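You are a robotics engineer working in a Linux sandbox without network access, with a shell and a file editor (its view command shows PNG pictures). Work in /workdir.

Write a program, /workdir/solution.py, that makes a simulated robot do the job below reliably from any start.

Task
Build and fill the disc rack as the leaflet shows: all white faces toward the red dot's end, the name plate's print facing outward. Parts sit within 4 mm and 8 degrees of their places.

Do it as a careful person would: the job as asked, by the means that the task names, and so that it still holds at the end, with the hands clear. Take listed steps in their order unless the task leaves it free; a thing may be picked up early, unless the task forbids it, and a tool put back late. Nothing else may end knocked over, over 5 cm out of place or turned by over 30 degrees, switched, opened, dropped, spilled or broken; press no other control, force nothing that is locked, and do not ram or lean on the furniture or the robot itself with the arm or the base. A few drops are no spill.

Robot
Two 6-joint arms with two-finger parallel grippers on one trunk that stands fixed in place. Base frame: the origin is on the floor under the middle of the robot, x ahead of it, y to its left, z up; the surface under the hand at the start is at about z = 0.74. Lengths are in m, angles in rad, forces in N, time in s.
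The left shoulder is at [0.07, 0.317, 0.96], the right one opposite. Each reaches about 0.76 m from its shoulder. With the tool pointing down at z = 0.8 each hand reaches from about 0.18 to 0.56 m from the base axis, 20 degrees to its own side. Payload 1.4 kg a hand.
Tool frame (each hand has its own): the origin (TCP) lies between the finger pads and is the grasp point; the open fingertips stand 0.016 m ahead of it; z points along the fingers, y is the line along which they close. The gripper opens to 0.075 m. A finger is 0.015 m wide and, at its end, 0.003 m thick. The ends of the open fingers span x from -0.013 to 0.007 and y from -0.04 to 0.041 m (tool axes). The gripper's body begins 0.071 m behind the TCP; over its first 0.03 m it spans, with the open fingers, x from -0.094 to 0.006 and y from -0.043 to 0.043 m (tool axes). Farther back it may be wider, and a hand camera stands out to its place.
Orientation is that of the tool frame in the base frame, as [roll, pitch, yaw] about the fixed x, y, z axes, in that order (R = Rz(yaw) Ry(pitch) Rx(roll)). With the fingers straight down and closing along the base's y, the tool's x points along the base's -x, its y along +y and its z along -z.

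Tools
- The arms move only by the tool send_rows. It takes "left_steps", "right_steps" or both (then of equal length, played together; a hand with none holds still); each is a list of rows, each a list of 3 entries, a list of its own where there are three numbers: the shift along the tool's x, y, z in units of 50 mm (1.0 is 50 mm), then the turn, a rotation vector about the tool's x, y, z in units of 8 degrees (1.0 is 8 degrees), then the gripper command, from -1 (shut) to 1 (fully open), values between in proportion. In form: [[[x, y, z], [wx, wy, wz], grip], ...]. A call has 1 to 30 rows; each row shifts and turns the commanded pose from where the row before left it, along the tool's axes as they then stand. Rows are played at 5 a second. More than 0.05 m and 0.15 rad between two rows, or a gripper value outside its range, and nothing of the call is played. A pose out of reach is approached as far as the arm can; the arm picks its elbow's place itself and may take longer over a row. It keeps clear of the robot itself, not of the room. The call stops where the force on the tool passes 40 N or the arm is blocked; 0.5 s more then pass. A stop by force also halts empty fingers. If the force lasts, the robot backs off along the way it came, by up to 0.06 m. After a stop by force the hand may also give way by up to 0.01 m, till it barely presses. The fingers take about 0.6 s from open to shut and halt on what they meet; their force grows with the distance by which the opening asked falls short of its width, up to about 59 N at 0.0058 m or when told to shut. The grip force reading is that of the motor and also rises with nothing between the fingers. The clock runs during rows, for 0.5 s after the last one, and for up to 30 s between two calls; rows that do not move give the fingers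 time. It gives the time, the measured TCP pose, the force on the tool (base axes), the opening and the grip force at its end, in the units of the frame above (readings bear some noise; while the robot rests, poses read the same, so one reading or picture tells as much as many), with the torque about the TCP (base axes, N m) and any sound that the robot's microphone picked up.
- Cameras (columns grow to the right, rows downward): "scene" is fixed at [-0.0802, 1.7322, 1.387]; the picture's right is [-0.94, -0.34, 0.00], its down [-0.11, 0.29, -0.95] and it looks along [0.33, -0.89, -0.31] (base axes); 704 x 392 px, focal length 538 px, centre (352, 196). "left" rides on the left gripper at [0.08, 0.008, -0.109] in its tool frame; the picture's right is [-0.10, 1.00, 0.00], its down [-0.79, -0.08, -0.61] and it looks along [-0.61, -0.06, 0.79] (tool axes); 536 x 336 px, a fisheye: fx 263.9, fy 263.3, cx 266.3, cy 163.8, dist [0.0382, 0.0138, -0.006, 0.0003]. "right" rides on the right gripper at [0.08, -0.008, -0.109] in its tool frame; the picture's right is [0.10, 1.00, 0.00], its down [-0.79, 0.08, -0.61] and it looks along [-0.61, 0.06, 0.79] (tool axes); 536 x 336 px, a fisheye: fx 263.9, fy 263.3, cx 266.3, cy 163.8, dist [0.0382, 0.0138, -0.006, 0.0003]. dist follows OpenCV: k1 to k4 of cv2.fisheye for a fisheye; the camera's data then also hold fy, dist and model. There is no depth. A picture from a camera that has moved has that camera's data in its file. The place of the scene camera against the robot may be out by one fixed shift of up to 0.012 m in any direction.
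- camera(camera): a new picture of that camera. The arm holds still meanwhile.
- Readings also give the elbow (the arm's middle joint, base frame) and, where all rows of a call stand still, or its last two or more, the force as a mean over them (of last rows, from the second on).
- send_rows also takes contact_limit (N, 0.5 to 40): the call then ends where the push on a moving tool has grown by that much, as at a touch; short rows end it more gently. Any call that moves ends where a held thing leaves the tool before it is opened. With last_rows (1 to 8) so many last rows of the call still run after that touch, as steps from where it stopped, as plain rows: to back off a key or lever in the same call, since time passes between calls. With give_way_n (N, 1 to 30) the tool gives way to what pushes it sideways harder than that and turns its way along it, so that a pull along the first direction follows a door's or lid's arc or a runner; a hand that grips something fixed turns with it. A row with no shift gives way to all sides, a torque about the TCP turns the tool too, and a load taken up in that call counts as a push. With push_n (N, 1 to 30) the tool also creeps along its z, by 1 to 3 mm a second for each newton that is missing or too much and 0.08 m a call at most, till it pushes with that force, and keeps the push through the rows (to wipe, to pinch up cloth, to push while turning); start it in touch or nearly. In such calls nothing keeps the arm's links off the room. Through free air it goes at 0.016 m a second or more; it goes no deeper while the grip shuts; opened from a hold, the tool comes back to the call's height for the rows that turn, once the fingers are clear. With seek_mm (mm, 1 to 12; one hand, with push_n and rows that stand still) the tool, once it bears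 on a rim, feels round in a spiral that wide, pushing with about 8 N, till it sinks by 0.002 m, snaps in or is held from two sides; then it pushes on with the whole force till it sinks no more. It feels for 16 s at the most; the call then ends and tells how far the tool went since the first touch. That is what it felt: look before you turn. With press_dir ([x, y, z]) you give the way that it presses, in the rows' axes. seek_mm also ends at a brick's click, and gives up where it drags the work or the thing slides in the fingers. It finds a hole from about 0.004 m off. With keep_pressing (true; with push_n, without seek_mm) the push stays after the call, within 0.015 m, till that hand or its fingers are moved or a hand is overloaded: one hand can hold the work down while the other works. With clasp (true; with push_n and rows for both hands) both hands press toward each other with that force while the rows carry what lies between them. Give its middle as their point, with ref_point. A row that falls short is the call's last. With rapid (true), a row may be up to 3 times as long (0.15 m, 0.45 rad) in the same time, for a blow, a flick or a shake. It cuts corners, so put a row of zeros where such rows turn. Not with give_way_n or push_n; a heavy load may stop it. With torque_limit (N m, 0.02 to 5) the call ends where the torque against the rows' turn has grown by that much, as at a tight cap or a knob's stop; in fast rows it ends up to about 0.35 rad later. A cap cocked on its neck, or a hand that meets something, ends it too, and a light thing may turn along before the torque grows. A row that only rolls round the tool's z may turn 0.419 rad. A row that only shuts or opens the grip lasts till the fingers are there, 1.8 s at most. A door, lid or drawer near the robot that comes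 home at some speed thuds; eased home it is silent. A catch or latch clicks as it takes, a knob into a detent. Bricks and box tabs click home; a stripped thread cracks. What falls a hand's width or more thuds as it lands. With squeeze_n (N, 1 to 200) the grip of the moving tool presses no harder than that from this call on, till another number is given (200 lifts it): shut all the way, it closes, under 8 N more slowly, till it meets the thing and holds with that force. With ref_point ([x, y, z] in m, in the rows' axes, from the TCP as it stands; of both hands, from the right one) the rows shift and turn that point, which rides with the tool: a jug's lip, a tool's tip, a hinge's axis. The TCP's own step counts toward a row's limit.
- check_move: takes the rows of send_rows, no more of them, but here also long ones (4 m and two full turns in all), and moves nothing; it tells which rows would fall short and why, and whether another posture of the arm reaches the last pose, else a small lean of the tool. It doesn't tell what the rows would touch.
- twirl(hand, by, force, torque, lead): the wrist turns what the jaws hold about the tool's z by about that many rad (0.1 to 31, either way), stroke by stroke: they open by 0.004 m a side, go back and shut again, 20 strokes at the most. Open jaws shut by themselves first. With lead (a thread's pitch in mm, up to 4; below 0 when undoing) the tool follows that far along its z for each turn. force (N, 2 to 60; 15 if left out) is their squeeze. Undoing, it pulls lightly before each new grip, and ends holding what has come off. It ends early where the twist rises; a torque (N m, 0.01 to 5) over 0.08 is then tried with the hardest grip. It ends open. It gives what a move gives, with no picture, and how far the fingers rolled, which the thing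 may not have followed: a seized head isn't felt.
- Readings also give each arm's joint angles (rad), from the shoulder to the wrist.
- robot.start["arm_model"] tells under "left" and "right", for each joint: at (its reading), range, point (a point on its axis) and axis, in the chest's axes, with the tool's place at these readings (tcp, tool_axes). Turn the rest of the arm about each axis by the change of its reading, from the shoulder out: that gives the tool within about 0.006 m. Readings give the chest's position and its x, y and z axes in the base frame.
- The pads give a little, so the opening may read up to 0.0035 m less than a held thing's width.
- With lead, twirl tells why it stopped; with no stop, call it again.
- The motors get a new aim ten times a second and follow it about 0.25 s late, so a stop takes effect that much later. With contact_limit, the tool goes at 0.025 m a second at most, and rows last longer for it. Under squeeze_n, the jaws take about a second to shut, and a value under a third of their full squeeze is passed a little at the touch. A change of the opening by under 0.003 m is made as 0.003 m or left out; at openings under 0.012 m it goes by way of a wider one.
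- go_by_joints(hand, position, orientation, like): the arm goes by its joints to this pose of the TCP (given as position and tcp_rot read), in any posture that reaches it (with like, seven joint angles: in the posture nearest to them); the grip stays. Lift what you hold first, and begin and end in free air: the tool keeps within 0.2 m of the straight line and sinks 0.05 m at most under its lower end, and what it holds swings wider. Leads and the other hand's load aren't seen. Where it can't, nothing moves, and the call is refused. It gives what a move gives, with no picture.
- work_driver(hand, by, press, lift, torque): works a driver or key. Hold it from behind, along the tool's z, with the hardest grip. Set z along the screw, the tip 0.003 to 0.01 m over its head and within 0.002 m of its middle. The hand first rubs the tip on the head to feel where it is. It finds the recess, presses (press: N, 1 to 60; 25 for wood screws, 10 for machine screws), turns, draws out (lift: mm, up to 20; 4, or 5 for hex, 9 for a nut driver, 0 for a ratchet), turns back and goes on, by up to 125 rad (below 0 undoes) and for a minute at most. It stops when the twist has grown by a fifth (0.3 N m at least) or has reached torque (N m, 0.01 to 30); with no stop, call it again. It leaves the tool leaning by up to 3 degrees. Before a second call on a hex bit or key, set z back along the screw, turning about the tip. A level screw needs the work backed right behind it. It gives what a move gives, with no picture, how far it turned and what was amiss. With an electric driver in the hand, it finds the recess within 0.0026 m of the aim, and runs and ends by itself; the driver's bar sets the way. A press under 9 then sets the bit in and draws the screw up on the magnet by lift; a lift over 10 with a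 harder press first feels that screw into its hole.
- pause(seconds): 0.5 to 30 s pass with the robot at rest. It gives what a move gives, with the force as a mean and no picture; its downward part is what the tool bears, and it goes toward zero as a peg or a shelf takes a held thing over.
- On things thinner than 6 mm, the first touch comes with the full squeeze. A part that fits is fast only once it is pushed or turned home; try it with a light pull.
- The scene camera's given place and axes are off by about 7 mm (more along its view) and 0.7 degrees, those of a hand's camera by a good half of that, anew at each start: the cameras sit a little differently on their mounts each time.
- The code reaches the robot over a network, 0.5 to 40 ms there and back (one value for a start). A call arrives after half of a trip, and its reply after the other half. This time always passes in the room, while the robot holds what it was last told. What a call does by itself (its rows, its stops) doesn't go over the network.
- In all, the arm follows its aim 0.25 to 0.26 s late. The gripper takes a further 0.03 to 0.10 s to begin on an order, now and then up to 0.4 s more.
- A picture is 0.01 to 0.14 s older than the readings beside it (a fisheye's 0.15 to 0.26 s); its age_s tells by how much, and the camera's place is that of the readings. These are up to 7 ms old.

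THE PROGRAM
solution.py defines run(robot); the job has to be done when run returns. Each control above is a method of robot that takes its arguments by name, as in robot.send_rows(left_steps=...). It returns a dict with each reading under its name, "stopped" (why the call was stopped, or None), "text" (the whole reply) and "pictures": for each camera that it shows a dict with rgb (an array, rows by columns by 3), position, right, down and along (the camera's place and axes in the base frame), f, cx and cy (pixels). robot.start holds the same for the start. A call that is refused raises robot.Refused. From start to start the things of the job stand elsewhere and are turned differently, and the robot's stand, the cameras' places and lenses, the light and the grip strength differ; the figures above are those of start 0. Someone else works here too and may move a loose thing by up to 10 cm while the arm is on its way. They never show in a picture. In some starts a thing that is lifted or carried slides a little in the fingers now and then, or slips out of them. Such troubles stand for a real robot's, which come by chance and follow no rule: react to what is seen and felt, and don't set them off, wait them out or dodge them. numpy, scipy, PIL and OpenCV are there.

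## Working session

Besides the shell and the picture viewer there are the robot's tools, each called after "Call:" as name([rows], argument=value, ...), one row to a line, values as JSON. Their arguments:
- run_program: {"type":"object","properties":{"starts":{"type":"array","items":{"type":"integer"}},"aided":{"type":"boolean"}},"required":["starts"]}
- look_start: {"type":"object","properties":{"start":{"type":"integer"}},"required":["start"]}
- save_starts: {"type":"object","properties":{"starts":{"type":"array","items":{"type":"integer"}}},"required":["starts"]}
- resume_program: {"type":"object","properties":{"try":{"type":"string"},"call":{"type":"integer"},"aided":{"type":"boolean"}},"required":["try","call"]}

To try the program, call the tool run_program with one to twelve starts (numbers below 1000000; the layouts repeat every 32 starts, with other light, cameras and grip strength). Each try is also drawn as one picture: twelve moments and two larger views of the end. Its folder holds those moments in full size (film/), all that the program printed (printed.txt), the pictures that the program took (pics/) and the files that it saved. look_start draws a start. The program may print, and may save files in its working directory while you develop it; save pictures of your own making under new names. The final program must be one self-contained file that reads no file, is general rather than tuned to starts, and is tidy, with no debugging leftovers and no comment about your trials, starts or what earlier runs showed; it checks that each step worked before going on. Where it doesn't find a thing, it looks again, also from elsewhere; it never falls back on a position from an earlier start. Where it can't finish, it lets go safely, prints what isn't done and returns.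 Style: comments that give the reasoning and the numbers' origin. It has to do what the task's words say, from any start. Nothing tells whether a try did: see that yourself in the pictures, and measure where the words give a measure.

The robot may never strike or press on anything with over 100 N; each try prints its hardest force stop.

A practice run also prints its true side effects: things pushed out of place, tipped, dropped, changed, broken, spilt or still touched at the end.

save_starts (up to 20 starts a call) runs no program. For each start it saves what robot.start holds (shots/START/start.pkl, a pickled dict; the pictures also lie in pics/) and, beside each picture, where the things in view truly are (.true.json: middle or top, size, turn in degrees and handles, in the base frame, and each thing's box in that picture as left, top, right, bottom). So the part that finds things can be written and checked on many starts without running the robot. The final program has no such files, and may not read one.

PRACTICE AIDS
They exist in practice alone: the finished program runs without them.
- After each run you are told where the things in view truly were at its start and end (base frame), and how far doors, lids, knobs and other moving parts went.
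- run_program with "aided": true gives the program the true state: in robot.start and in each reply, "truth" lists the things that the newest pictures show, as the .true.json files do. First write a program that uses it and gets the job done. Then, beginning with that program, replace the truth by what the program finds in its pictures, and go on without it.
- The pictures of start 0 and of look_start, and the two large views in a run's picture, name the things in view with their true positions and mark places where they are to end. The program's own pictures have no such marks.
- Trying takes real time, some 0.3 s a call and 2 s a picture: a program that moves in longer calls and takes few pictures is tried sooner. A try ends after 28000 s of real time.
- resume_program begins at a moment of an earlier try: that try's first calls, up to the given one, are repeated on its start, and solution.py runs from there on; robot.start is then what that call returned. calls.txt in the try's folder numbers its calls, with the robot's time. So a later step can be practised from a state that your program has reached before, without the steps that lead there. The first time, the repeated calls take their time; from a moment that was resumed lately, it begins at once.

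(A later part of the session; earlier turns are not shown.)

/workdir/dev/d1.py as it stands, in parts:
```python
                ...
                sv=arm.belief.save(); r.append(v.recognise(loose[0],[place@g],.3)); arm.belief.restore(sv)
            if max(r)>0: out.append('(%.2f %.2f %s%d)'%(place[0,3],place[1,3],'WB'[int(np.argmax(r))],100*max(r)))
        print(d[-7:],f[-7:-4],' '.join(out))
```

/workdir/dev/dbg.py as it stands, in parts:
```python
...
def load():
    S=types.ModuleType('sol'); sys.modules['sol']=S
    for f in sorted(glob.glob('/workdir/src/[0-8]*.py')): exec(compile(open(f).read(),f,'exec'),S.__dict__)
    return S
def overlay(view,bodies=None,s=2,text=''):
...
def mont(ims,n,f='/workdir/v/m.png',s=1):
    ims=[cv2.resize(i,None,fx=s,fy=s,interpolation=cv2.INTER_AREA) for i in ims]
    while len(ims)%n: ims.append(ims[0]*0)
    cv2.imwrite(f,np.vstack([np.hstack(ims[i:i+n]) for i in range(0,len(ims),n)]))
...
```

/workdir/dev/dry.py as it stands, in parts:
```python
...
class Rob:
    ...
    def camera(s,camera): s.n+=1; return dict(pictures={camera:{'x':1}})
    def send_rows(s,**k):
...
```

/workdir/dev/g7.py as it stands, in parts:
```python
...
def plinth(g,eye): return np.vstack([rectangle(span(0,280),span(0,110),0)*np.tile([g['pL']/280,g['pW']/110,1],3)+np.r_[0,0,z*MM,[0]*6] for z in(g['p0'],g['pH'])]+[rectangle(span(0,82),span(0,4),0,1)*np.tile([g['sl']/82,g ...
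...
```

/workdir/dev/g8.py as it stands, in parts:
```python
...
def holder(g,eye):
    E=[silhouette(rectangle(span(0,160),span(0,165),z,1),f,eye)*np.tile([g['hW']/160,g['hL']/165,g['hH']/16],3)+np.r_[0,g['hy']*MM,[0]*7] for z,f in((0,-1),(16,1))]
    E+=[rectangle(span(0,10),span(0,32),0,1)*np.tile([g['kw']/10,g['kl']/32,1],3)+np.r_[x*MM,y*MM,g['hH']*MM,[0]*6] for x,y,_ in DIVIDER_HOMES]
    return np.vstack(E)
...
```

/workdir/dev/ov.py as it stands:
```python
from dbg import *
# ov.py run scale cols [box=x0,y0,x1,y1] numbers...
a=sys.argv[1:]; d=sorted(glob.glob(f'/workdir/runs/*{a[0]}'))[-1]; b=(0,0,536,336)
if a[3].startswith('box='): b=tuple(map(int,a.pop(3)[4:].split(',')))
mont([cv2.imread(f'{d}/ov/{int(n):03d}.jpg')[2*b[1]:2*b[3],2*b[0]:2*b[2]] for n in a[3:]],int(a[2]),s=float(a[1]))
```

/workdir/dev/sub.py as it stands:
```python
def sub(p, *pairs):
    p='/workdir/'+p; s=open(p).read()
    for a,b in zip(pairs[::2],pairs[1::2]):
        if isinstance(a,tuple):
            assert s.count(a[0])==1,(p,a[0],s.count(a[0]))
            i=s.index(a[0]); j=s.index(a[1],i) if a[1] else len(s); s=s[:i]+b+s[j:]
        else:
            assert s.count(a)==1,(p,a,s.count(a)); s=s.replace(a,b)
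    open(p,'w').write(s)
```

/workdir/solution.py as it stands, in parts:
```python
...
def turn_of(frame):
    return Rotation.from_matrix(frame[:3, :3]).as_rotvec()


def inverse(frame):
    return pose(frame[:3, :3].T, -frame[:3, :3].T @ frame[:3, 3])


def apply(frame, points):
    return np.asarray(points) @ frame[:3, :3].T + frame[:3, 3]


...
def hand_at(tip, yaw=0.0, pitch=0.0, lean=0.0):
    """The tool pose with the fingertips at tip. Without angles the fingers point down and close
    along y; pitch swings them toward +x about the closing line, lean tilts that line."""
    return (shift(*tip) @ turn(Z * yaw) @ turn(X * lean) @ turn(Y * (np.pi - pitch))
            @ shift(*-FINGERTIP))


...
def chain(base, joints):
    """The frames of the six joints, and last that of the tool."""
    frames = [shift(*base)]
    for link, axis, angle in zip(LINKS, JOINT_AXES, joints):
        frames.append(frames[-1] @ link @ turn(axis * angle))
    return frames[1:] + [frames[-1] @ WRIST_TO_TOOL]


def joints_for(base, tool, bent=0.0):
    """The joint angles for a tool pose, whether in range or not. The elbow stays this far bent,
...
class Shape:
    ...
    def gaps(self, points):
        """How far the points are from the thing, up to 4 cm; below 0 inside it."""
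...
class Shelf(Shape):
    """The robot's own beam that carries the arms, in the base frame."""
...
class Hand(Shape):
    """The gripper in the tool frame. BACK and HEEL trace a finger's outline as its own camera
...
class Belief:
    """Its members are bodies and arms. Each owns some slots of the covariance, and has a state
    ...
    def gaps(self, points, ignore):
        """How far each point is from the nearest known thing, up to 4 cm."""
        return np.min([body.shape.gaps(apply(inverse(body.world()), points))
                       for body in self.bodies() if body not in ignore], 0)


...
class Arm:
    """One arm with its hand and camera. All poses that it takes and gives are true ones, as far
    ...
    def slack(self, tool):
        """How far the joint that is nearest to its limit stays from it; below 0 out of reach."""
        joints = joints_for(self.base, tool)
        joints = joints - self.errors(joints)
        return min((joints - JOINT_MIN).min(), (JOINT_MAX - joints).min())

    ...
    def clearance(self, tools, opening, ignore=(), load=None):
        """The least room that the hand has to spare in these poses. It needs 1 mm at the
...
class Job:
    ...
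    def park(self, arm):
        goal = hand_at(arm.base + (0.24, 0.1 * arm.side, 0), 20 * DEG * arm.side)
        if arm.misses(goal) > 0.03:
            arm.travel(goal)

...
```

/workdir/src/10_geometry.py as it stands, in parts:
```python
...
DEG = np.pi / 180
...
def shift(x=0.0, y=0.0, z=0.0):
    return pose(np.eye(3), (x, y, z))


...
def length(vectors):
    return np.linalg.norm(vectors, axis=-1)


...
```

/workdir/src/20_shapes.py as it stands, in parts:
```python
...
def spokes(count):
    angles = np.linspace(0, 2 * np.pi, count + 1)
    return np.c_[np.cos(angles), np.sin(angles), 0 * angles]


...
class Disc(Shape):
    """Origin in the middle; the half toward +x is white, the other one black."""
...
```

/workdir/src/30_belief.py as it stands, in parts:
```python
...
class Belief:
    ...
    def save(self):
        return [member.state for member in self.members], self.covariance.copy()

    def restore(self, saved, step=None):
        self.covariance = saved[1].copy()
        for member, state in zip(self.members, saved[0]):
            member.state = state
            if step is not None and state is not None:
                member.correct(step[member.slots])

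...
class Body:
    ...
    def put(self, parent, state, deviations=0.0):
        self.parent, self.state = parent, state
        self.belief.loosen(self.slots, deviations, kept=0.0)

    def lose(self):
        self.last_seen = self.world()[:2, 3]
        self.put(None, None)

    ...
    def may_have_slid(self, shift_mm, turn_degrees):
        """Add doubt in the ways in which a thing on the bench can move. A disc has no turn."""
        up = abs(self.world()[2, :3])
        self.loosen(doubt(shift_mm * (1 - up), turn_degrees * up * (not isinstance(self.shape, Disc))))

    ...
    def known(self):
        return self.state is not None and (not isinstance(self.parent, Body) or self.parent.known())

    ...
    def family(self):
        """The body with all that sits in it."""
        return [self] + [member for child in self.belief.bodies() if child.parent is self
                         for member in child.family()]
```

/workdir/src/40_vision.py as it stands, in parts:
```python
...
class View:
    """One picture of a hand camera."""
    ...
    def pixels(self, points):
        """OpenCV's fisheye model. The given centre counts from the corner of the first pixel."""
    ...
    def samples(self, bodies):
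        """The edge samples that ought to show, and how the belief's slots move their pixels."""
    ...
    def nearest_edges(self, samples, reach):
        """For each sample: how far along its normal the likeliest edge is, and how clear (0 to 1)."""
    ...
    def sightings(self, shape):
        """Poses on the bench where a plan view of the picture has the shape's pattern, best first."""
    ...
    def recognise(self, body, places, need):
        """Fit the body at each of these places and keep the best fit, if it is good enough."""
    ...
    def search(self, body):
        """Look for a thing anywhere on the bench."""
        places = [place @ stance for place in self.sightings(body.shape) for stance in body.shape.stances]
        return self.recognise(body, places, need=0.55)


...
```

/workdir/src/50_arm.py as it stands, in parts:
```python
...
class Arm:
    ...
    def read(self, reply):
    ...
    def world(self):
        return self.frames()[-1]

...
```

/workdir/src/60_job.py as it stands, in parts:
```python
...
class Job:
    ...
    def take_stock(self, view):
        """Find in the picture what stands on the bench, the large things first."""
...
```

```bash
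cd /workdir && cat dev/dbg.py; grep -nE "SETBACK|PLAN disc" runs/018_start38/log.txt | cut -c1-150 | tail -20; grep -nE "SETBACK|PLAN disc" runs/018_start11/log.txt | cut -c1-150 | tail -8; cat runs/018_start40/log.txt | tail -32 | cut -c1-200
```

```text
"""development helpers: load src parts, overlays"""
import glob, pickle, json, types, sys, os, time
os.environ.setdefault('OMP_NUM_THREADS','1')
import numpy as np, cv2
np.set_printoptions(precision=3,suppress=True,linewidth=170)
def load():
    S=types.ModuleType('sol'); sys.modules['sol']=S
    for f in sorted(glob.glob('/workdir/src/[0-8]*.py')): exec(compile(open(f).read(),f,'exec'),S.__dict__)
    return S
def overlay(view,bodies=None,s=2,text=''):
    im=cv2.resize(view.picture['rgb'][:,:,::-1],None,fx=s,fy=s,interpolation=cv2.INTER_CUBIC).copy()
    for b in bodies or [b for b in view.belief.bodies() if type(b.shape).__name__ not in('Shape','Hand','Shelf')]:
        m=view.samples([b])
        if not len(m.pixels): continue
        o,c=view.nearest_edges(m,2)
        for u,w,r in zip(m.pixels,c,o): cv2.circle(im,tuple(((u+.5)*s*16-8).astype(int)),int(6*s),(0,255,0) if w>0 and abs(r)<1 else (255,0,255),-1,cv2.LINE_AA,4)
    cv2.putText(im,text,(5,im.shape[0]-8),0,.4*s,(0,255,255),1,cv2.LINE_AA)
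    return im
def mont(ims,n,f='/workdir/v/m.png',s=1):
    ims=[cv2.resize(i,None,fx=s,fy=s,interpolation=cv2.INTER_AREA) for i in ims]
    while len(ims)%n: ims.append(ims[0]*0)
    cv2.imwrite(f,np.vstack([np.hstack(ims[i:i+n]) for i in range(0,len(ims),n)]))
def truth(s):
    th={}
    for f in glob.glob(f'/workdir/shots/{s}/pics/*.true.json'):
        for t in json.load(open(f))['things']: th[(t['name'],tuple(t['centre']))]=t
    return list(th.values())
def brief(S,T): return np.r_[T[:3,3]*1e3,S.turn_of(T)/S.DEG].round(1)
97:290s c260 p90 PLAN disc no. 4 right 0.12 left 0.16 5 0 
111:349s c302 p103 PLAN disc no. 2 right 0.11 left 0.16 12 0 
124:401s c342 p115 PLAN disc no. 5 right 0.11 left 0.17 5 0 
139:462s c387 p129 PLAN disc no. 1 right 0.11 left 0.18 12 0 
152:516s c427 p141 PLAN disc no. 8 right 0.12 left 0.19 5 0 
165:570s c465 p153 PLAN disc no. 6 right 0.11 left 0.2 12 0 
180:624s c508 p167 PLAN disc no. 7 right 0.34 left 0.2 7 0 
196:690s c556 p182 SETBACK the disc no. 3 is not where it was dis:0.00 dis:0.00
201:701s c567 p186 SETBACK the disc no. 3 is not where it was dis:0.00 dis:0.00
206:713s c578 p190 SETBACK the disc no. 3 is not where it was dis:0.00 dis:0.00
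212:725s c589 p194 SETBACK the disc no. 3 is not where it was dis:0.00 dis:0.00
217:737s c600 p198 SETBACK the disc no. 3 is not where it was dis:0.00 dis:0.00
222:749s c612 p202 SETBACK the disc no. 3 is not where it was dis:0.00 dis:0.00
227:761s c623 p206 SETBACK the disc no. 3 is not where it was dis:0.00 dis:0.00
232:773s c634 p210 SETBACK the disc no. 3 is not where it was dis:0.00 dis:0.00
271:919s c753 p255 SETBACK the disc no. 8 is not where it was dis:0.00 dis:0.00
275:930s c762 p258 SETBACK the disc no. 8 is not where it was dis:0.00 dis:0.00
278:939s c769 p260 SETBACK the disc no. 8 is not where it was dis:0.00 dis:0.00
281:948s c776 p262 SETBACK the disc no. 8 is not where it was dis:0.00 dis:0.00
284:958s c783 p264 SETBACK the disc no. 8 is not where it was dis:0.00 dis:0.00
287:967s c790 p266 SETBACK the disc no. 8 is not where it was dis:0.00 dis:0.00
290:976s c797 p268 SETBACK the disc no. 8 is not where it was dis:0.00 dis:0.00
293:985s c804 p270 SETBACK the disc no. 8 is not where it was dis:0.00 dis:0.00
3s c3 p3 stock 6 discs lost lef:0.87 rig:0.97 lef:0.98 pli:0.59 pli:0.97 pli:0.82 pli:0.89 hol:0.00 hol:0.00 hol:0.00 hol:0.78 rai:0.81 rai:0.67 rai:0.81 rai:0.59 dis:0.00 dis:0.86 dis:0.00 dis:0.00 d
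14s c7 p4 Traceback (most recent call last):
  File "solution.py", line 1522, in run
    try: _run(robot)
         ~~~~^^^^^^^
  File "solution.py", line 1481, in run
    job.build()
    ~~~~~~~~~^^
  File "solution.py", line 1451, in build
    self.find(self.plinth, self.holder, self.rail, *self.discs)
    ~~~~~~~~~^^^^^^^^^^^^^^^^^^^^^^^^^^^^^^^^^^^^^^^^^^^^^^^^^^
  File "solution.py", line 1168, in find
    self.take_stock(self.overlook(np.array(spots.pop(0))))
    ~~~~~~~~~~~~~~~^^^^^^^^^^^^^^^^^^^^^^^^^^^^^^^^^^^^^^^
  File "solution.py", line 1147, in take_stock
    if not view.fit(thing.family(), 0.65) and near and thing in self.discs:
           ~~~~~~~~^^^^^^^^^^^^^^^^^^^^^^
  File "solution.py", line 1513, in _f
    r = _fit(self, bodies, *a, **k); _G.fits.append(f'{bodies[0].name[:3]}:{r:.2f}'); return r
  File "solution.py", line 627, in fit
    step = self.rough_step(samples, root, reach)
  File "solution.py", line 594, in rough_step
    _, sizes, modes = np.linalg.svd(motion / np.sqrt(len(pixels)), full_matrices=False)
                      ~~~~~~~~~~~~~^^^^^^^^^^^^^^^^^^^^^^^^^^^^^^^^^^^^^^^^^^^^^^^^^^^^
    u, s, vh = gufunc(a, signature=signature)
               ~~~~~~^^^^^^^^^^^^^^^^^^^^^^^^
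    raise LinAlgError("SVD did not converge")
numpy.linalg.LinAlgError: SVD did not converge
 rig:0.95 pli:0.95
```

```bash
cd /workdir && sed -n 192,204p runs/018_start38/log.txt | cut -c1-220; cd dev && python ov.py 018_start38 0.5 2 181 182 183 184
```

```text
684s c549 p179 SEATED disc no. 7 0.86 pli:0.82
684s c549 p179 RELAY disc no. 3 left 
687s c552 p180 aim disc no. 3 [ 1.5 -0.1  2.  -0.   0.3  0.3] dis:0.96
688s c554 p181 aim disc no. 3 [-0.8  0.2  0.7 -0.   0.1  0.1] dis:0.79 dis:0.00
690s c556 p182 SETBACK the disc no. 3 is not where it was dis:0.00 dis:0.00
694s c560 p183 stock 0 discs lost lef:0.91 pli:0.78 hol:0.75 dis:0.76 dis:0.93
694s c560 p183 RELAY disc no. 3 left 
698s c563 p184 aim disc no. 3 [-2.   1.6  0.8 -0.1 -0.  -0.1] dis:0.85
700s c565 p185 aim disc no. 3 [ 0.2 -0.1 -0.8 -0.1 -0.1  0.1] dis:0.77 dis:0.00
701s c567 p186 SETBACK the disc no. 3 is not where it was dis:0.00 dis:0.00
706s c571 p187 stock 0 discs lost lef:0.86 pli:0.77 hol:0.00 dis:0.83 dis:0.98
706s c571 p187 RELAY disc no. 3 left 
710s c574 p188 aim disc no. 3 [-1.6  3.3  2.1 -0.5 -0.1 -0.2] dis:0.86
```

View /workdir/v/m.png

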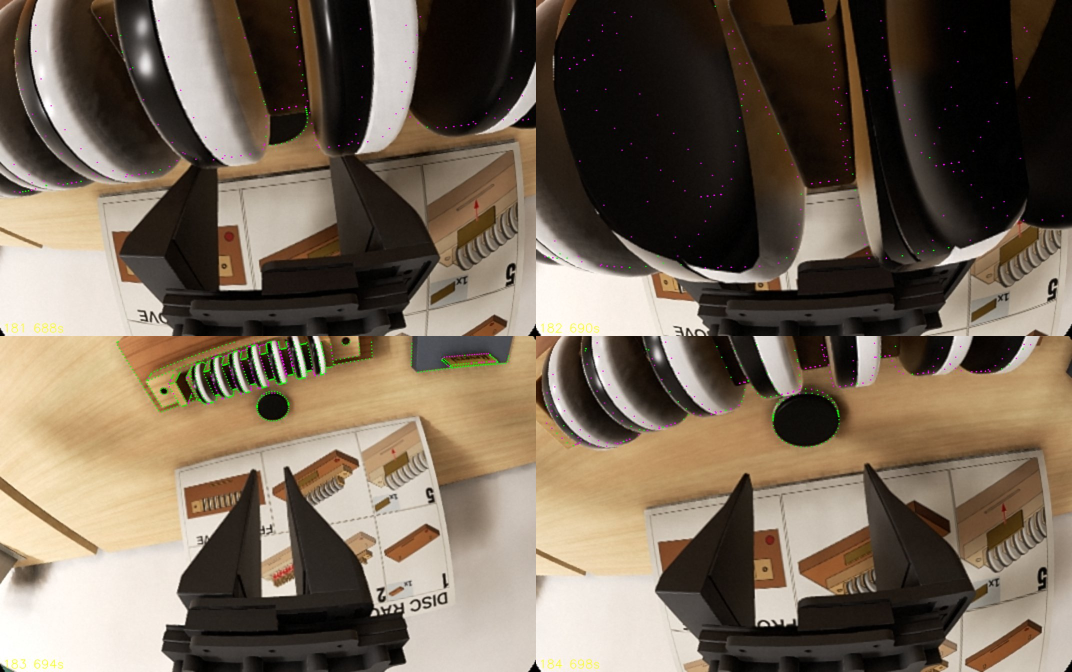

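```bash
cd /workdir/dev && cat > t4.py <<'EOF'
from dbg import *
S=load(); from sol import *
S.NOTE=lambda *a:None
arm,pic=pickle.load(open('/workdir/runs/018_start40/ov/004.pkl','rb')); job=arm.belief.job
v=View(arm.camera,pic)
print(v.fit([arm.hand]), v.fit(job.plinth.family(),.65))
s=v.samples(job.holder.family()); print(len(s.pixels),s.weights.sum(),np.isfinite(s.motion).all(),abs(s.motion).max(),np.isfinite(arm.belief.covariance).all())
print(v.fit(job.holder.family(),.65))
arm,pic=pickle.load(open('/workdir/runs/018_start41/ov/004.pkl','rb')); job=arm.belief.job
v=View(arm.camera,pic)
f=View.fit
def fit(s,b,*a,**k):
    r=f(s,b,*a,**k); print('  fit',b[0].name,round(r,2),b[0].world()[:3,3]); return r
View.fit=fit
c=View.confirms
def cf(s,b):
    r=c(s,b); print('  conf',r); return r
View.confirms=cf
v.fit([arm.hand]); job.take_stock(v)
cv2.imwrite('/workdir/v/m.png',overlay(v))
EOF
python t4.py
```

```text
0.9494500944878531 0.9456117622079726
737 193.46365985874672 True 493.15008035481014 TrueTraceback (most recent call last):
  File "/workdir/dev/t4.py", line 8, in <module>
    print(v.fit(job.holder.family(),.65))
          ~~~~~^^^^^^^^^^^^^^^^^^^^^^^^^
  File "/workdir/src/40_vision.py", line 147, in fit
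    step = self.rough_step(samples, root, reach)
  File "/workdir/src/40_vision.py", line 114, in rough_step
    _, sizes, modes = np.linalg.svd(motion / np.sqrt(len(pixels)), full_matrices=False)
                      ~~~~~~~~~~~~~^^^^^^^^^^^^^^^^^^^^^^^^^^^^^^^^^^^^^^^^^^^^^^^^^^^^
    u, s, vh = gufunc(a, signature=signature)
               ~~~~~~^^^^^^^^^^^^^^^^^^^^^^^^
    raise LinAlgError("SVD did not converge")
numpy.linalg.LinAlgError: SVD did not converge
```

View /workdir/v/m.png

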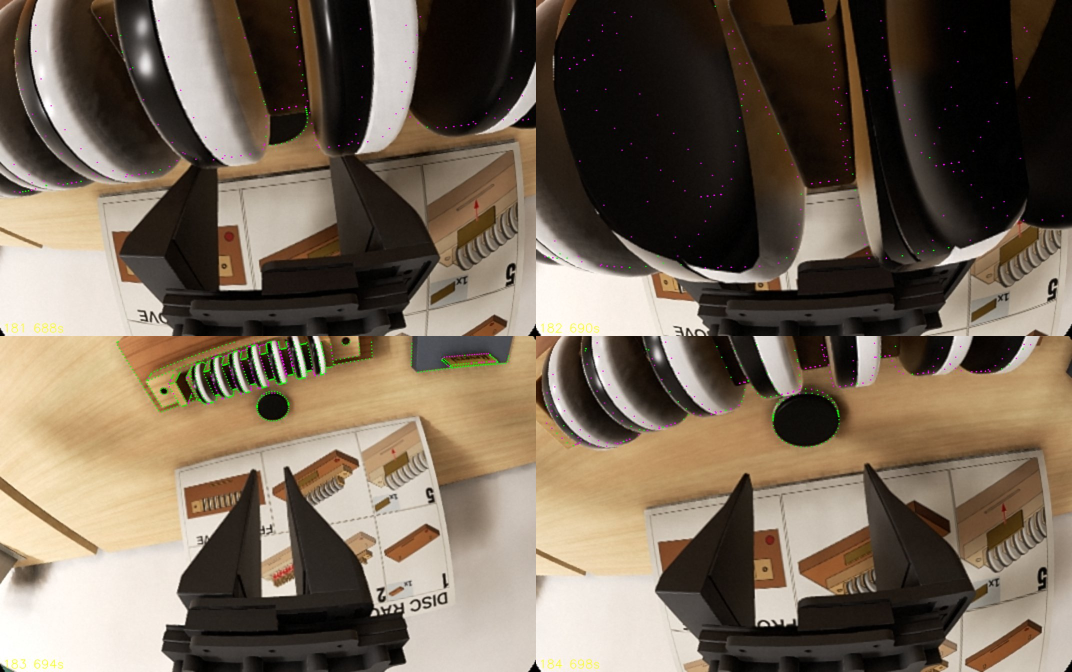

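```bash
cd /workdir/dev && python - <<'EOF'
from sub import sub
sub('src/40_vision.py',
"""        _, sizes, modes = np.linalg.svd(motion / np.sqrt(len(pixels)), full_matrices=False)
        sizes, modes = sizes[:6] + 1e-6, modes[:6]
""",
"""        squares, modes = np.linalg.eigh(motion.T @ motion / len(pixels))
        sizes, modes = np.sqrt(abs(squares[::-1][:6])) + 1e-6, modes.T[::-1][:6]
""")
EOF
python t4.py
```

```text
0.9494500944878531 0.9454203176081838
737 193.44881348916812 True 493.1285626602957 True
0.783051490560279
  fit right hand 0.98 [ 0.401 -0.125  0.943]
  fit plinth 0.92 [0.426 0.228 0.74 ]
  fit holder 0.83 [0.411 0.498 0.74 ]
  fit rail 0.78 [0.227 0.212 0.74 ]
  conf True
  fit rail 0.78 [0.227 0.212 0.74 ]
  fit rail 0.78 [0.227 0.213 0.74 ]
  fit rail 0.56 [0.216 0.196 0.74 ]
  fit disc no. 1 0.89 [ 0.51  -0.146  0.745]
  fit disc no. 2 0.0 [0.904 0.594 0.745]
  fit disc no. 3 1.0 [ 0.33  -0.093  0.745]
  conf True
  fit disc no. 3 0.0 [ 0.332 -0.094  0.745]
  fit disc no. 4 0.0 [0.394 0.019 0.745]
  fit disc no. 4 0.0 [0.394 0.019 0.745]
  fit disc no. 4 0.0 [ 0.247 -0.011  0.745]
  fit disc no. 4 0.95 [ 0.246 -0.011  0.745]
  conf True
  fit disc no. 5 1.0 [ 0.351 -0.185  0.745]
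  conf False
  fit disc no. 5 1.0 [ 0.351 -0.185  0.745]
  conf True
  fit disc no. 6 0.0 [ 0.507 -0.146  0.745]
  fit disc no. 6 1.0 [ 0.509 -0.147  0.745]
  conf False
  fit disc no. 6 0.0 [ 0.804 -0.206  0.745]
  fit disc no. 6 0.0 [ 0.804 -0.206  0.745]
  fit disc no. 6 0.82 [ 0.475 -0.029  0.745]
  conf True
  fit disc no. 6 0.0 [ 0.472 -0.031  0.745]
  fit disc no. 7 0.0 [0.119 0.246 0.745]
  fit disc no. 7 0.0 [0.119 0.246 0.745]
  fit disc no. 7 0.0 [ 0.794 -0.449  0.745]
  fit disc no. 7 0.0 [ 0.794 -0.449  0.745]
  fit disc no. 7 0.0 [0.564 0.306 0.745]
  fit disc no. 7 0.0 [0.564 0.306 0.745]
  fit disc no. 7 0.0 [ 0.802 -0.254  0.745]
  fit disc no. 7 0.0 [ 0.802 -0.254  0.745]
```

View /workdir/v/m.png

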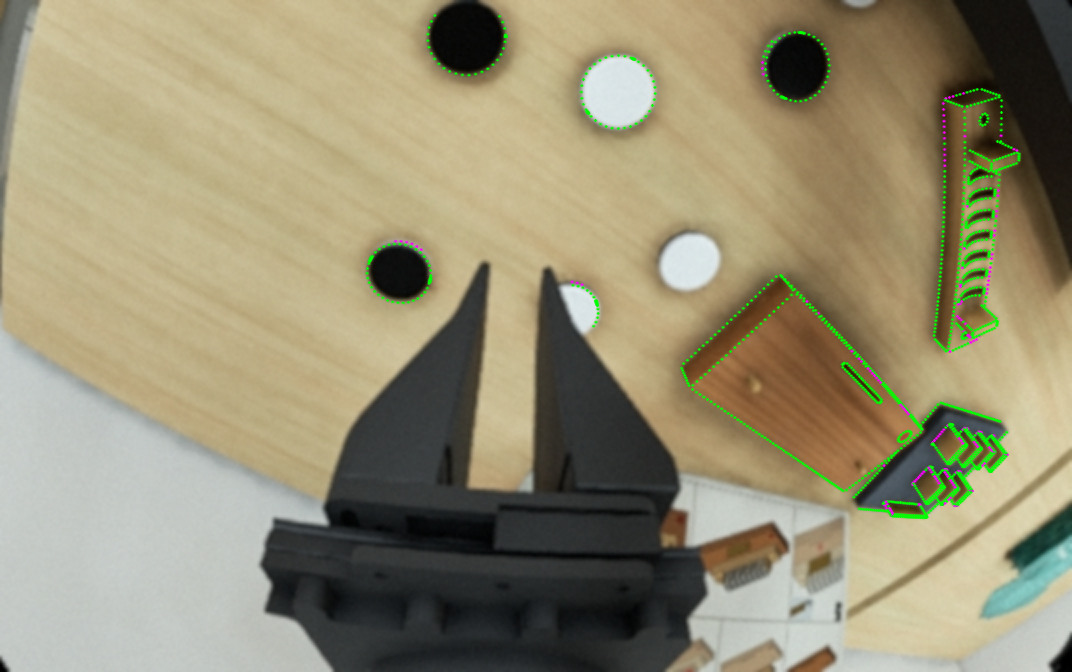

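```bash
cd /workdir/dev && cat > t4.py <<'EOF'
from dbg import *
S=load(); from sol import *
S.NOTE=lambda *a:None
arm,pic=pickle.load(open('/workdir/runs/018_start41/ov/004.pkl','rb')); job=arm.belief.job
v=View(arm.camera,pic)
v.fit([arm.hand]); job.take_stock(v)
d=job.discs[-1]; ims=[]
for st in Disc.stances:
    sv=arm.belief.save()
    d.put(None,shift(.394,.019,.74)@st); d.may_have_slid(40,10)
    ims.append(overlay(v,s=6)[630:930,1920:2220])
    print(v.fit([d],0,12),d.world()[:3,3],v.samples([d]).weights.sum())
    ims.append(overlay(v,s=6)[630:930,1920:2220])
    arm.belief.restore(sv)
mont(ims,4)
print(arm.state/DEG, arm.camera.world()[:3,3], pic['position'])
EOF
python t4.py
```

```text
0.6338810025526392 [0.394 0.019 0.745] 30.86530750487465
0.4307987221678372 [0.395 0.024 0.745] 30.655715886912827
[-0.808  0.312  0.649  2.62  -1.838 -2.058 -0.028  0.011  0.023  0.047 -0.033 -0.021  9.177] [ 0.324 -0.176  1.063] [ 0.333 -0.168  1.051]
```

View /workdir/v/m.png

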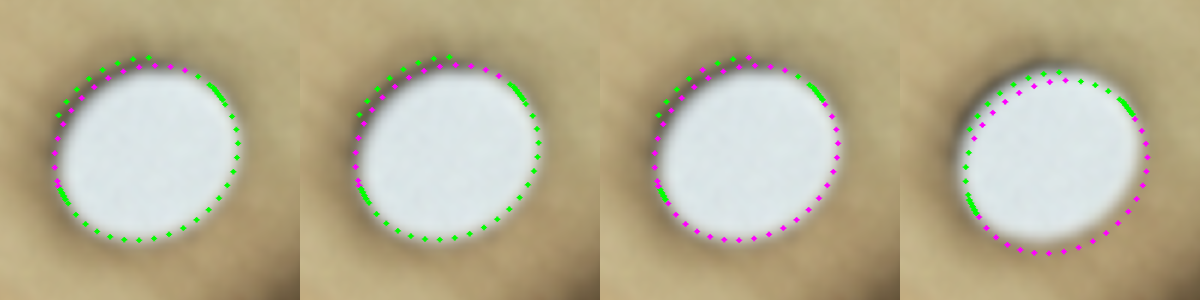

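```bash
cd /workdir/dev && cat > t5.py <<'EOF'
from dbg import *
import re
S=load(); from sol import *
S.NOTE=lambda *a:None
out=[]
runs=sorted(glob.glob('/workdir/runs/018_*'))[int(sys.argv[1])::2]
for run in runs:
    ns=[int(m) for m in re.findall(r' p(\d+) stock',open(run+'/log.txt').read())][:9]
    for n in ns:
        arm,pic=pickle.load(open(f'{run}/ov/{n:03d}.pkl','rb')); job=arm.belief.job
        if arm.load(): continue
        v=View(arm.camera,pic); v.fit([arm.hand])
        for t in (job.plinth,job.holder,job.rail):
            if t.known() and t.parent is None: v.fit(t.family(),.65)
            elif t.parent is None: v.search(t)
        for d in job.discs:
            if d.known() and d.parent is None: d.lose()
        d=next((d for d in job.discs if d.state is None),None)
        if d is None: continue
        for p in v.sightings(Disc):
            sv=arm.belief.save()
            r=v.recognise(d,[p@s for s in Disc.stances],.3)
            if r:
                m=v.samples([d]); o,c=v.nearest_edges(m,2)
                u=v.pixels(d.world()[:3,3]); crop=cv2.getRectSubPix(pic['rgb'][:,:,::-1].copy(),(60,60),tuple(map(float,u)))
                up=np.sign(d.world()[2,0]); ring=np.roll(spokes(16),1,1)
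                out.append(dict(run=run[-2:],n=n,p=d.world()[:2,3],s1=r,s15=np.average((abs(o)<1.6)*c,weights=m.weights),w=m.weights.sum(),up=up,dist=length((d.world()-arm.camera.world())[:3,3]),crop=crop,
                    tone=v.tone(d,12*ring+5*up*X)-v.tone(d,38*ring)))
            arm.belief.restore(sv)
pickle.dump(out,open(f'/tmp/disc{sys.argv[1]}.pkl','wb'))
EOF
time (python t5.py 0 & python t5.py 1; wait)
cat > t6.py <<'EOF'
from dbg import *
o=pickle.load(open('/tmp/disc0.pkl','rb'))+pickle.load(open('/tmp/disc1.pkl','rb'))
print(len(o))
o=[e for e in o if e['s1']<.88 or e['dist']>.5]; o.sort(key=lambda e:-e['s15']); print(len(o))
ims=[]
for e in o[:112]:
    im=np.zeros((92,80,3),np.uint8); im[:60,:60]=e['crop']
    for k,t in enumerate(['%.2f %.2f'%(e['s1'],e['s15']),'%.2f %.0f'%(e['dist'],e['w']),'%.1f %.2f'%(e['tone'].mean(),e['tone'][2]-e['tone'][0])]): cv2.putText(im,t,(0,69+10*k),0,.33,(255,255,255))
    ims.append(im)
mont(ims,16)
EOF
python t6.py
```

```text
512
352
real	1m51.247s
user	3m5.602s
sys	0m2.852s
```

View /workdir/v/m.png

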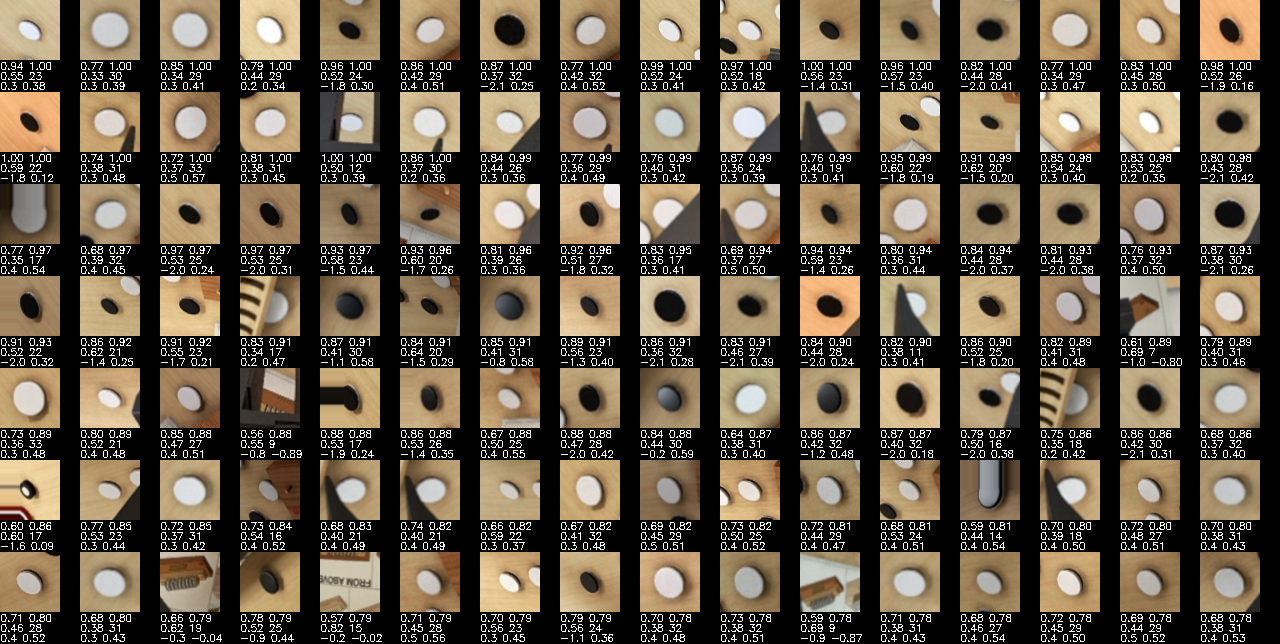

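```bash
cd /workdir/dev && sed -i "s/o=\[e for e in o if e\['s1'\]<.88 or e\['dist'\]>.5\]; o.sort(key=lambda e:-e\['s15'\])/o=[e for e in o if e['s1']<.72 and e['dist']<.5]; o.sort(key=lambda e:-e['s1'])/; s/o\[:112\]/o[:80]/" t6.py && python t6.py
```

```text
512
113
```

View /workdir/v/m.png

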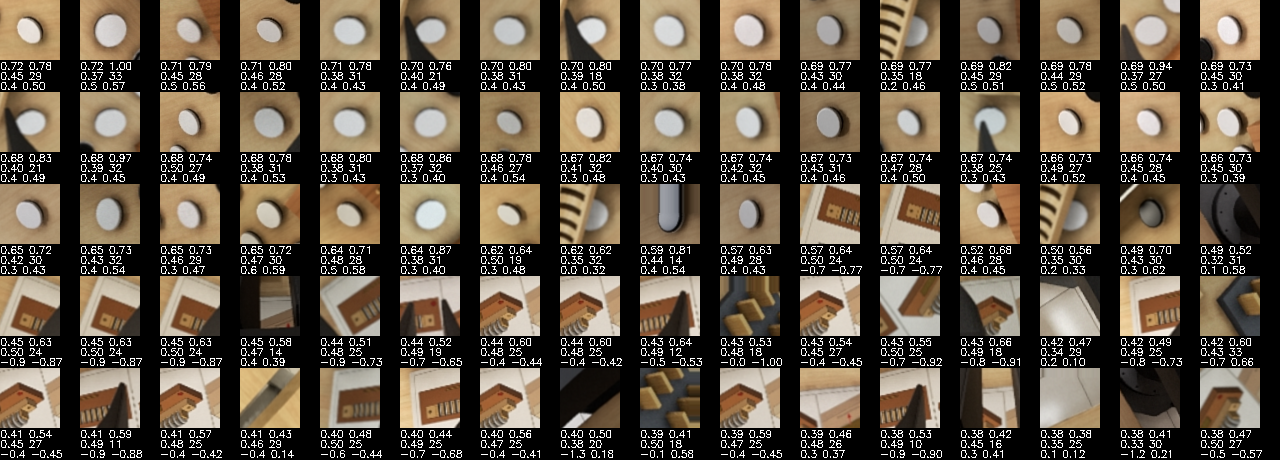

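```bash
cd /workdir && grep -n -B7 -m1 SETBACK runs/018_start49/log.txt | cut -c1-170; c=$(grep -m1 SETBACK runs/018_start49/log.txt | awk '{print $2}' | tr -d c); grep -E " c($((c-1))|$((c-2))|$((c-4))|$((c-5))|$((c-7))|$((c-10))|$((c-11))|$((c-13))) " runs/018_start49/moves.txt; cat exp/drag.py | head -30; cat build.sh
```

```text
103-341s c278 p96 aim disc no. 7 [ 4.8  5.7 27.   0.2  0.2  0.2] dis:0.93
104-343s c281 p97 aim disc no. 7 [ 4.   6.1 26.4 -0.3  0.   0.1] dis:0.95
105-345s c284 p98 aim disc no. 7 [ 4.2  6.1 26.2 -0.2 -0.1 -0. ] dis:0.98
106-347s c287 p99 aim disc no. 7 [ 3.4  5.8 23.4 -0.2 -0.  -0.1] dis:0.86
107-349s c290 p100 aim disc no. 7 [ 3.1  5.4 22.9  0.1  0.2  0.1] dis:0.84
108-351s c293 p101 aim disc no. 7 [ 3.1  5.2 22.7  0.3  0.   0.1] dis:0.86
109-353s c296 p102 aim disc no. 7 [ 3.   5.1 22.8  0.3  0.1  0.1] dis:0.86
110:353s c296 p102 SETBACK the right hand stays 13 mm off its aim at the disc no. 7 
345.1 c283 right 2 {} [ 220.4 -202.   799.8] [ 31.8  -2.  137.   39.7 -12.1 -57.3] [-2.4 -0.9  0.5] 64.3
346.2 c285 right 2 {} [ 220.3 -202.5  784.6] [ 31.7   1.8 138.4  34.8 -12.1 -57.3] [-0.8  1.4  1.7] 64.3
347.1 c286 right 2 {} [ 220.1 -202.3  781.9] [ 31.8   2.4 138.7  33.8 -12.  -57.2] [0.4 0.  2.6] 64.3
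349.1 c289 right 2 {} [ 220.  -202.4  781.4] [ 31.5   2.6 138.6  33.8 -12.4 -57.7] [-2.9 -0.1  0.4] 64.3
350.2 c291 right 2 {} [ 220.3 -201.2  781.6] [ 31.9   3.  138.1  34.2 -12.3 -57.4] [-2.5 -1.5  0.3] 64.3
351.2 c292 right 2 {} [ 219.5 -201.8  781.4] [ 31.8   2.9 138.4  34.1 -12.3 -57.4] [ 2.1  1.5 -1.1] 64.3
352.3 c294 right 2 {} [ 219.5 -201.8  781.4] [ 31.8   2.9 138.4  34.1 -12.3 -57.4] [ 1.9  0.2 -2.5] 64.3
353.2 c295 right 2 {} [ 219.4 -201.8  781.4] [ 31.8   2.8 138.4  34.1 -12.3 -57.4] [ 1.7  0.8 -2.1] 64.3

def _run(robot):
    job = Job(robot)
    job.right.travel(hand_at((0.3, -0.35, 0.95)))
    job.survey()
    arm, body = job.left, job.plinth
    for depth, x in ((6, 0), (12, 0), (18, 0)):
        p = apply(body.world(), (x * MM, -20 * MM, 28 * MM))
        way = p - arm.base; yaw = np.arctan2(way[1], way[0])
        tool = hand_at(p + Z * 5 * MM, yaw, 22 * DEG)
        arm.asked_opening = 0.02
        job.aim(arm, body, inverse(body.world()) @ shift(z=0.03) @ tool, 8 * MM)
        job.aim(arm, body, inverse(body.world()) @ tool, 3 * MM)
        b0 = body.world()
        t = shift(z=-(5 + depth) * MM) @ arm.world()
        arm.move(t, shift(*-turn(Z * yaw)[:3, 0] * 0.05) @ t, stride=0.006, rest=2)
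        NOTE("drag", depth, arm.force)
        arm.rise(0.05)
        job.sight(arm, body)
        print(depth, dbg.brief(_S, inverse(b0) @ body.world()))
    arm.travel(hand_at((0.35, 0.32, 0.92)))
    arm = job.right
    job.spot_discs()
    body = max((d for d in job.discs if d.known()), key=lambda d: length(d.world()[:3, 3] - arm.base) * (length((d.world()[:3, 3] - arm.base)[:2]) < 0.66))
    for depth in (3, 6):
        p = body.world()[:3, 3] + Z * 5 * MM
        way = p - arm.base; yaw = np.arctan2(way[1], way[0])
        tool = hand_at(p + Z * 5 * MM, yaw, 42 * DEG)
        arm.asked_opening = 0.015
        place = inverse(body.world()) @ tool
#!/bin/sh
# build.sh [final]: join the parts into solution.py; without "final" the logging hooks are appended
cd /workdir
if [ "$1" = final ]; then cat src/[0-8]*.py | grep -v '^ *NOTE(' > solution.py; else cat src/*.py > solution.py; fi
python3 -m py_compile solution.py && wc -l solution.py
```

```bash
cd /workdir && cat > exp/stall.py <<'EOF'

def _run(robot):
    b = Belief(); arm = Arm(robot, b, "right")
    def rows(goal, n=1):
        way = inverse(arm.reading) @ goal
        return [[list(way[:3, 3] / 0.05), list(turn_of(way) / (8 * DEG)), 0.7]]
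    r = robot.check_move(right_steps=rows(shift(z=-0.025) @ arm.reading)); print({k: v for k, v in r.items() if k != 'pictures'})
    r = robot.check_move(right_steps=rows(shift(z=0.025) @ arm.reading)); print({k: v for k, v in r.items() if k != 'pictures'})
    r = robot.send_rows(right_steps=rows(shift(z=-0.025) @ arm.reading)); print(r['text'][:400], list(r))
    r = robot.check_move(right_steps=rows(hand_at((0.6,-0.1,0.745),0.3,0.3))); print(r['text'])
    r = robot.check_move(right_steps=rows(hand_at((0.4,-0.5,0.745),-1.3,0.3))); print(r['text'])
EOF
./build.sh && cat exp/stall.py >> solution.py
```

```text
1524 solution.py
```

Call:
resume_program(try="018_start49", call=286)

```text
start 49: the program ran to its end; ended at 348 s after 5 calls; force stops 0; side effects: none; picture: runs/019_start49/film.png
truly, at the start (base frame, m): rack plinth middle [0.458, 0.109, 0.761], turned -75.0 degrees; rack rail middle [0.296, 0.402, 0.764], turned 75.0 degrees; divider middle [0.445, 0.451, 0.767], turned -99.0 degrees; divider middle [0.44, 0.415, 0.767], turned -99.0 degrees; divider middle [0.434, 0.38, 0.767], turned -99.0 degrees; divider middle [0.429, 0.344, 0.767], turned -99.0 degrees; divider middle [0.511, 0.441, 0.767], turned -99.0 degrees; divider middle [0.505, 0.405, 0.767], turned -99.0 degrees; divider middle [0.5, 0.37, 0.767], turned -99.0 degrees; name plate middle [0.556, 0.379, 0.761], turned -99.0 degrees; show disc middle [0.199, -0.059, 0.745], turned 95.0 degrees; show disc middle [0.371, -0.147, 0.745], turned -76.0 degrees; show disc middle [0.213, -0.193, 0.745], turned -143.0 degrees; show disc middle [0.442, -0.099, 0.745], turned -91.0 degrees; show disc middle [0.463, -0.178, 0.745], turned -68.0 degrees; show disc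 middle [0.333, -0.308, 0.745], turned 98.0 degrees
truly, at the end (base frame, m): rack plinth middle [0.458, 0.109, 0.761], turned -75.0 degrees; rack rail middle [0.475, 0.114, 0.792], turned 105.0 degrees; divider middle [0.46, 0.17, 0.795], turned -75.0 degrees; divider middle [0.465, 0.151, 0.795], turned -75.0 degrees; divider middle [0.47, 0.133, 0.795], turned -75.0 degrees; divider middle [0.475, 0.114, 0.795], turned -75.0 degrees; divider middle [0.48, 0.095, 0.795], turned -75.0 degrees; divider middle [0.485, 0.076, 0.795], turned -75.0 degrees; divider middle [0.49, 0.057, 0.795], turned -75.0 degrees; name plate middle [0.556, 0.379, 0.761], turned -99.0 degrees; show disc middle [0.199, -0.059, 0.745], turned 95.0 degrees; show disc middle [0.371, -0.147, 0.745], turned -76.0 degrees; show disc middle [0.213, -0.193, 0.745], turned -143.0 degrees; show disc middle [0.442, -0.099, 0.745], turned -91.0 degrees; show disc middle [0.463, -0.178, 0.745], turned -68.0 degrees; show disc middle [0.333, -0.308, 0.745], turned 98.0 degrees
{'stopped': None, 'text': "right hand would fall short: row 1 (row 1: the arm would meet the robot's body; short by 0.008 m and 0.0 rad; no clear posture reaches the last pose from here; it does with the tool turned by [-0.175, 0.175, 0.052] rad about the base axes)", 'right hand would fall short': "row 1 (row 1: the arm would meet the robot's body; short by 0.008 m and 0.0 rad; no clear posture reaches the last pose from here; it does with the tool turned by [-0.175, 0.175, 0.052] rad about the base axes)"}
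{'stopped': None, 'text': 'every row is in reach', 'every row is in reach': ''}
time_s: 347.9
left_position: [0.3023, 0.3926, 0.9799]
left_tcp_rot: [3.14, -0.019, -2.759]
left_force: [1.2, 0.5, 0.0]
left_ft_torque: [0.04, 0.0, 0.03]
left_opening: 0.014
left_grip_force: 0.1
left_joint angles: [-0.367, 0.136, 0.0, 1.684, 1.34, 1.573, 0.017]
left_elbow: [0.112, 0.3202, 1.222]
right_position: [0.2201, -0.202, 0.7574]
right_tcp_rot: [3.103, 0.229, -1.585]
right_force: [0.2, 1.3, 2 ['stopped', 'text', 'time_s', 'left_position', 'left_tcp_rot', 'left_force', 'left_ft_torque', 'left_opening', 'left_grip_force', 'left_joint angles', 'left_elbow', 'right_position', 'right_tcp_rot', 'right_force', 'right_ft_torque', 'right_opening', 'right_grip_force', 'right_joint angles', 'right_elbow', "right joints allow a turn about the tool's z of", 'chest position', 'chest axes', 'pictures']
right hand would fall short: row 1 (row 1: the arm is stretched; short by 0.008 m and 0.017 rad; no clear posture reaches the last pose from here; it does with the tool turned by [0.227, -0.122, 0.052] rad about the base axes)
every row is in reach
robot 0s, real 1s, cpu 1s, 0 pictures
```

```bash
cd /workdir && cat > exp/stall.py <<'EOF'

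def _run(robot):
    job = Job(robot)
    for a in job.arms: job.park(a)
    rng = np.random.default_rng(0); out = []
    while len(out) < 700:
        arm = job.arms[rng.integers(2)]
        tip = np.array([rng.uniform(.15, .3), rng.uniform(-.1, .55) * arm.side, rng.choice([.741, .741, .78, .86])])
        tool = hand_at(tip, rng.uniform(-np.pi, np.pi), rng.uniform(-20, 45) * DEG)
        if arm.slack(tool) < 0.05: continue
        c = arm.clearance([shift(z=0)@tool], 0.064)[0]
        pts = apply(tool, Hand(0.064).points)
        if Shelf().gaps(pts).min() < -0.01 or Shelf().gaps(pts).min() > 0.0399 and rng.random() < .8: continue
        js = np.linspace(arm.joints, joints_for(arm.base, tool), 4)
        P = [chain(arm.base, j)[-1] for j in js]
        rows = [[list(w[:3, 3] / 0.05), list(turn_of(w) / (8 * DEG)), 0.7] for w in (inverse(a) @ b for a, b in zip(P, P[1:]))]
        out.append((arm.name, tool, robot.check_move(**{arm.name + "_steps": rows})["text"]))
    pickle.dump(out, open("chk.pkl", "wb"))
EOF
./build.sh && cat exp/stall.py >> solution.py
```

```text
1524 solution.py
```

Call:
run_program(starts=[49])

```text
start 49: the program ran to its end; ended at 14 s after 701 calls; force stops 0; side effects: none; picture: runs/020_start49/film.png
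truly, at the start (base frame, m): rack plinth middle [0.458, 0.109, 0.761], turned -75.0 degrees; rack rail middle [0.296, 0.402, 0.764], turned 75.0 degrees; divider middle [0.445, 0.451, 0.767], turned -99.0 degrees; divider middle [0.44, 0.415, 0.767], turned -99.0 degrees; divider middle [0.434, 0.38, 0.767], turned -99.0 degrees; divider middle [0.429, 0.344, 0.767], turned -99.0 degrees; divider middle [0.511, 0.441, 0.767], turned -99.0 degrees; divider middle [0.505, 0.405, 0.767], turned -99.0 degrees; divider middle [0.5, 0.37, 0.767], turned -99.0 degrees; name plate middle [0.556, 0.379, 0.761], turned -99.0 degrees; show disc middle [0.199, -0.059, 0.745], turned 95.0 degrees; show disc middle [0.371, -0.147, 0.745], turned -76.0 degrees; show disc middle [0.213, -0.193, 0.745], turned -143.0 degrees; show disc middle [0.442, -0.099, 0.745], turned -91.0 degrees; show disc middle [0.463, -0.178, 0.745], turned -68.0 degrees; show disc middle [0.333, -0.308, 0.745], turned 98.0 degrees
truly, at the end (base frame, m): rack plinth middle [0.458, 0.109, 0.761], turned -75.0 degrees; rack rail middle [0.296, 0.402, 0.764], turned 75.0 degrees; divider middle [0.445, 0.451, 0.767], turned -99.0 degrees; divider middle [0.44, 0.415, 0.767], turned -99.0 degrees; divider middle [0.434, 0.38, 0.767], turned -99.0 degrees; divider middle [0.429, 0.344, 0.767], turned -99.0 degrees; divider middle [0.511, 0.441, 0.767], turned -99.0 degrees; divider middle [0.505, 0.405, 0.767], turned -99.0 degrees; divider middle [0.5, 0.37, 0.767], turned -99.0 degrees; name plate middle [0.556, 0.379, 0.761], turned -99.0 degrees; show disc middle [0.199, -0.059, 0.745], turned 95.0 degrees; show disc middle [0.371, -0.147, 0.745], turned -76.0 degrees; show disc middle [0.213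, -0.193, 0.745], turned -143.0 degrees; show disc middle [0.442, -0.099, 0.745], turned -91.0 degrees; show disc middle [0.463, -0.178, 0.745], turned -68.0 degrees; show disc middle [0.333, -0.308, 0.745], turned 98.0 degrees
robot 3s, real 70s, cpu 10s, 2 pictures
```

```bash
cd /workdir/dev && cat > t4.py <<'EOF'
from dbg import *
import re, collections
S=load(); from sol import *
o=pickle.load(open(sorted(glob.glob('/workdir/runs/*/chk.pkl'))[-1],'rb'))
print(collections.Counter(re.sub(r'short by.*','',t)[5:] for _,_,t in o).most_common(12))
R=[]
for n,T,t in o:
    H=Hand(.064).points; p=apply(T,H); g=Shelf().gaps(p); k=g.argmin()
    bad='body' in t and '3' in t.split('(')[0]
    if bad or 'every' in t: R.append((g[k],bad,*p[k],*H[k],*T[:3,3]))
R=np.array(R)
for lo in np.arange(-.01,.041,.005):
    m=(R[:,0]>=lo-1e-9)&(R[:,0]<lo+.005-1e-9); print('%.3f'%lo,m.sum(),R[m,1].sum())
b=R[R[:,1]>0]; print(b[np.argsort(-b[:,0])][:16])
EOF
python t4.py
```

```text
[(' row is in reach', 576), (" hand would fall short: row 3 (row 3: the arm would meet the robot's body; ", 67), ("hand would fall short: row 3 (row 3: the arm would meet the robot's body; ", 52), ("hand would fall short: row 2, 3 (row 2: the arm would meet the robot's body; ", 4), (" hand would fall short: row 2, 3 (row 2: the arm would meet the robot's body; ", 1)]
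-0.010 74 41.0
-0.005 88 44.0
0.000 65 14.0
0.005 72 9.0
0.010 69 11.0
0.015 56 3.0
0.020 60 1.0
0.025 54 1.0
0.030 65 0.0
0.035 41 0.0
0.040 56 0.0
[[ 0.027  1.     0.187  0.372  0.916  0.008  0.052 -0.044  0.229  0.337  0.876]
 [ 0.024  1.     0.184  0.338  0.86   0.007  0.035  0.016  0.2    0.306  0.876]
 [ 0.019  1.     0.179 -0.322  0.914  0.008 -0.052 -0.044  0.2   -0.27   0.876]
 [ 0.016  1.     0.176 -0.106  0.843 -0.094  0.045 -0.062  0.255 -0.139  0.757]
 [ 0.015  1.     0.175 -0.365  0.905  0.007 -0.048 -0.033  0.217 -0.336  0.876]
 [ 0.014  1.     0.174  0.128  0.847 -0.094  0.045 -0.105  0.246  0.036  0.756]
 [ 0.014  1.     0.174  0.243  0.811  0.008  0.05  -0.055  0.224  0.238  0.756]
 [ 0.014  1.     0.174  0.195  0.84  -0.072 -0.056 -0.055  0.239  0.199  0.756]
 [ 0.013  1.     0.169 -0.421  0.812  0.008 -0.056 -0.055  0.225 -0.427  0.757]
 [ 0.012  1.     0.172  0.045  0.814 -0.072  0.056 -0.055  0.241 -0.013  0.757]
 [ 0.012  1.     0.172 -0.248  0.902  0.007  0.048 -0.033  0.21  -0.284  0.876]
 [ 0.012  1.     0.168 -0.383  0.813 -0.012  0.056 -0.055  0.219 -0.406  0.757]
 [ 0.012  1.     0.172  0.328  0.901  0.007  0.048 -0.033  0.197  0.282  0.875]
 [ 0.011  1.     0.171 -0.01   0.816 -0.072 -0.056 -0.055  0.251  0.029  0.757]
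 [ 0.011  1.     0.171  0.268  0.819  0.006  0.045 -0.062  0.216  0.265  0.757]
 [ 0.01   1.     0.17  -0.048  0.818 -0.032  0.056 -0.055  0.227 -0.043  0.755]]
```

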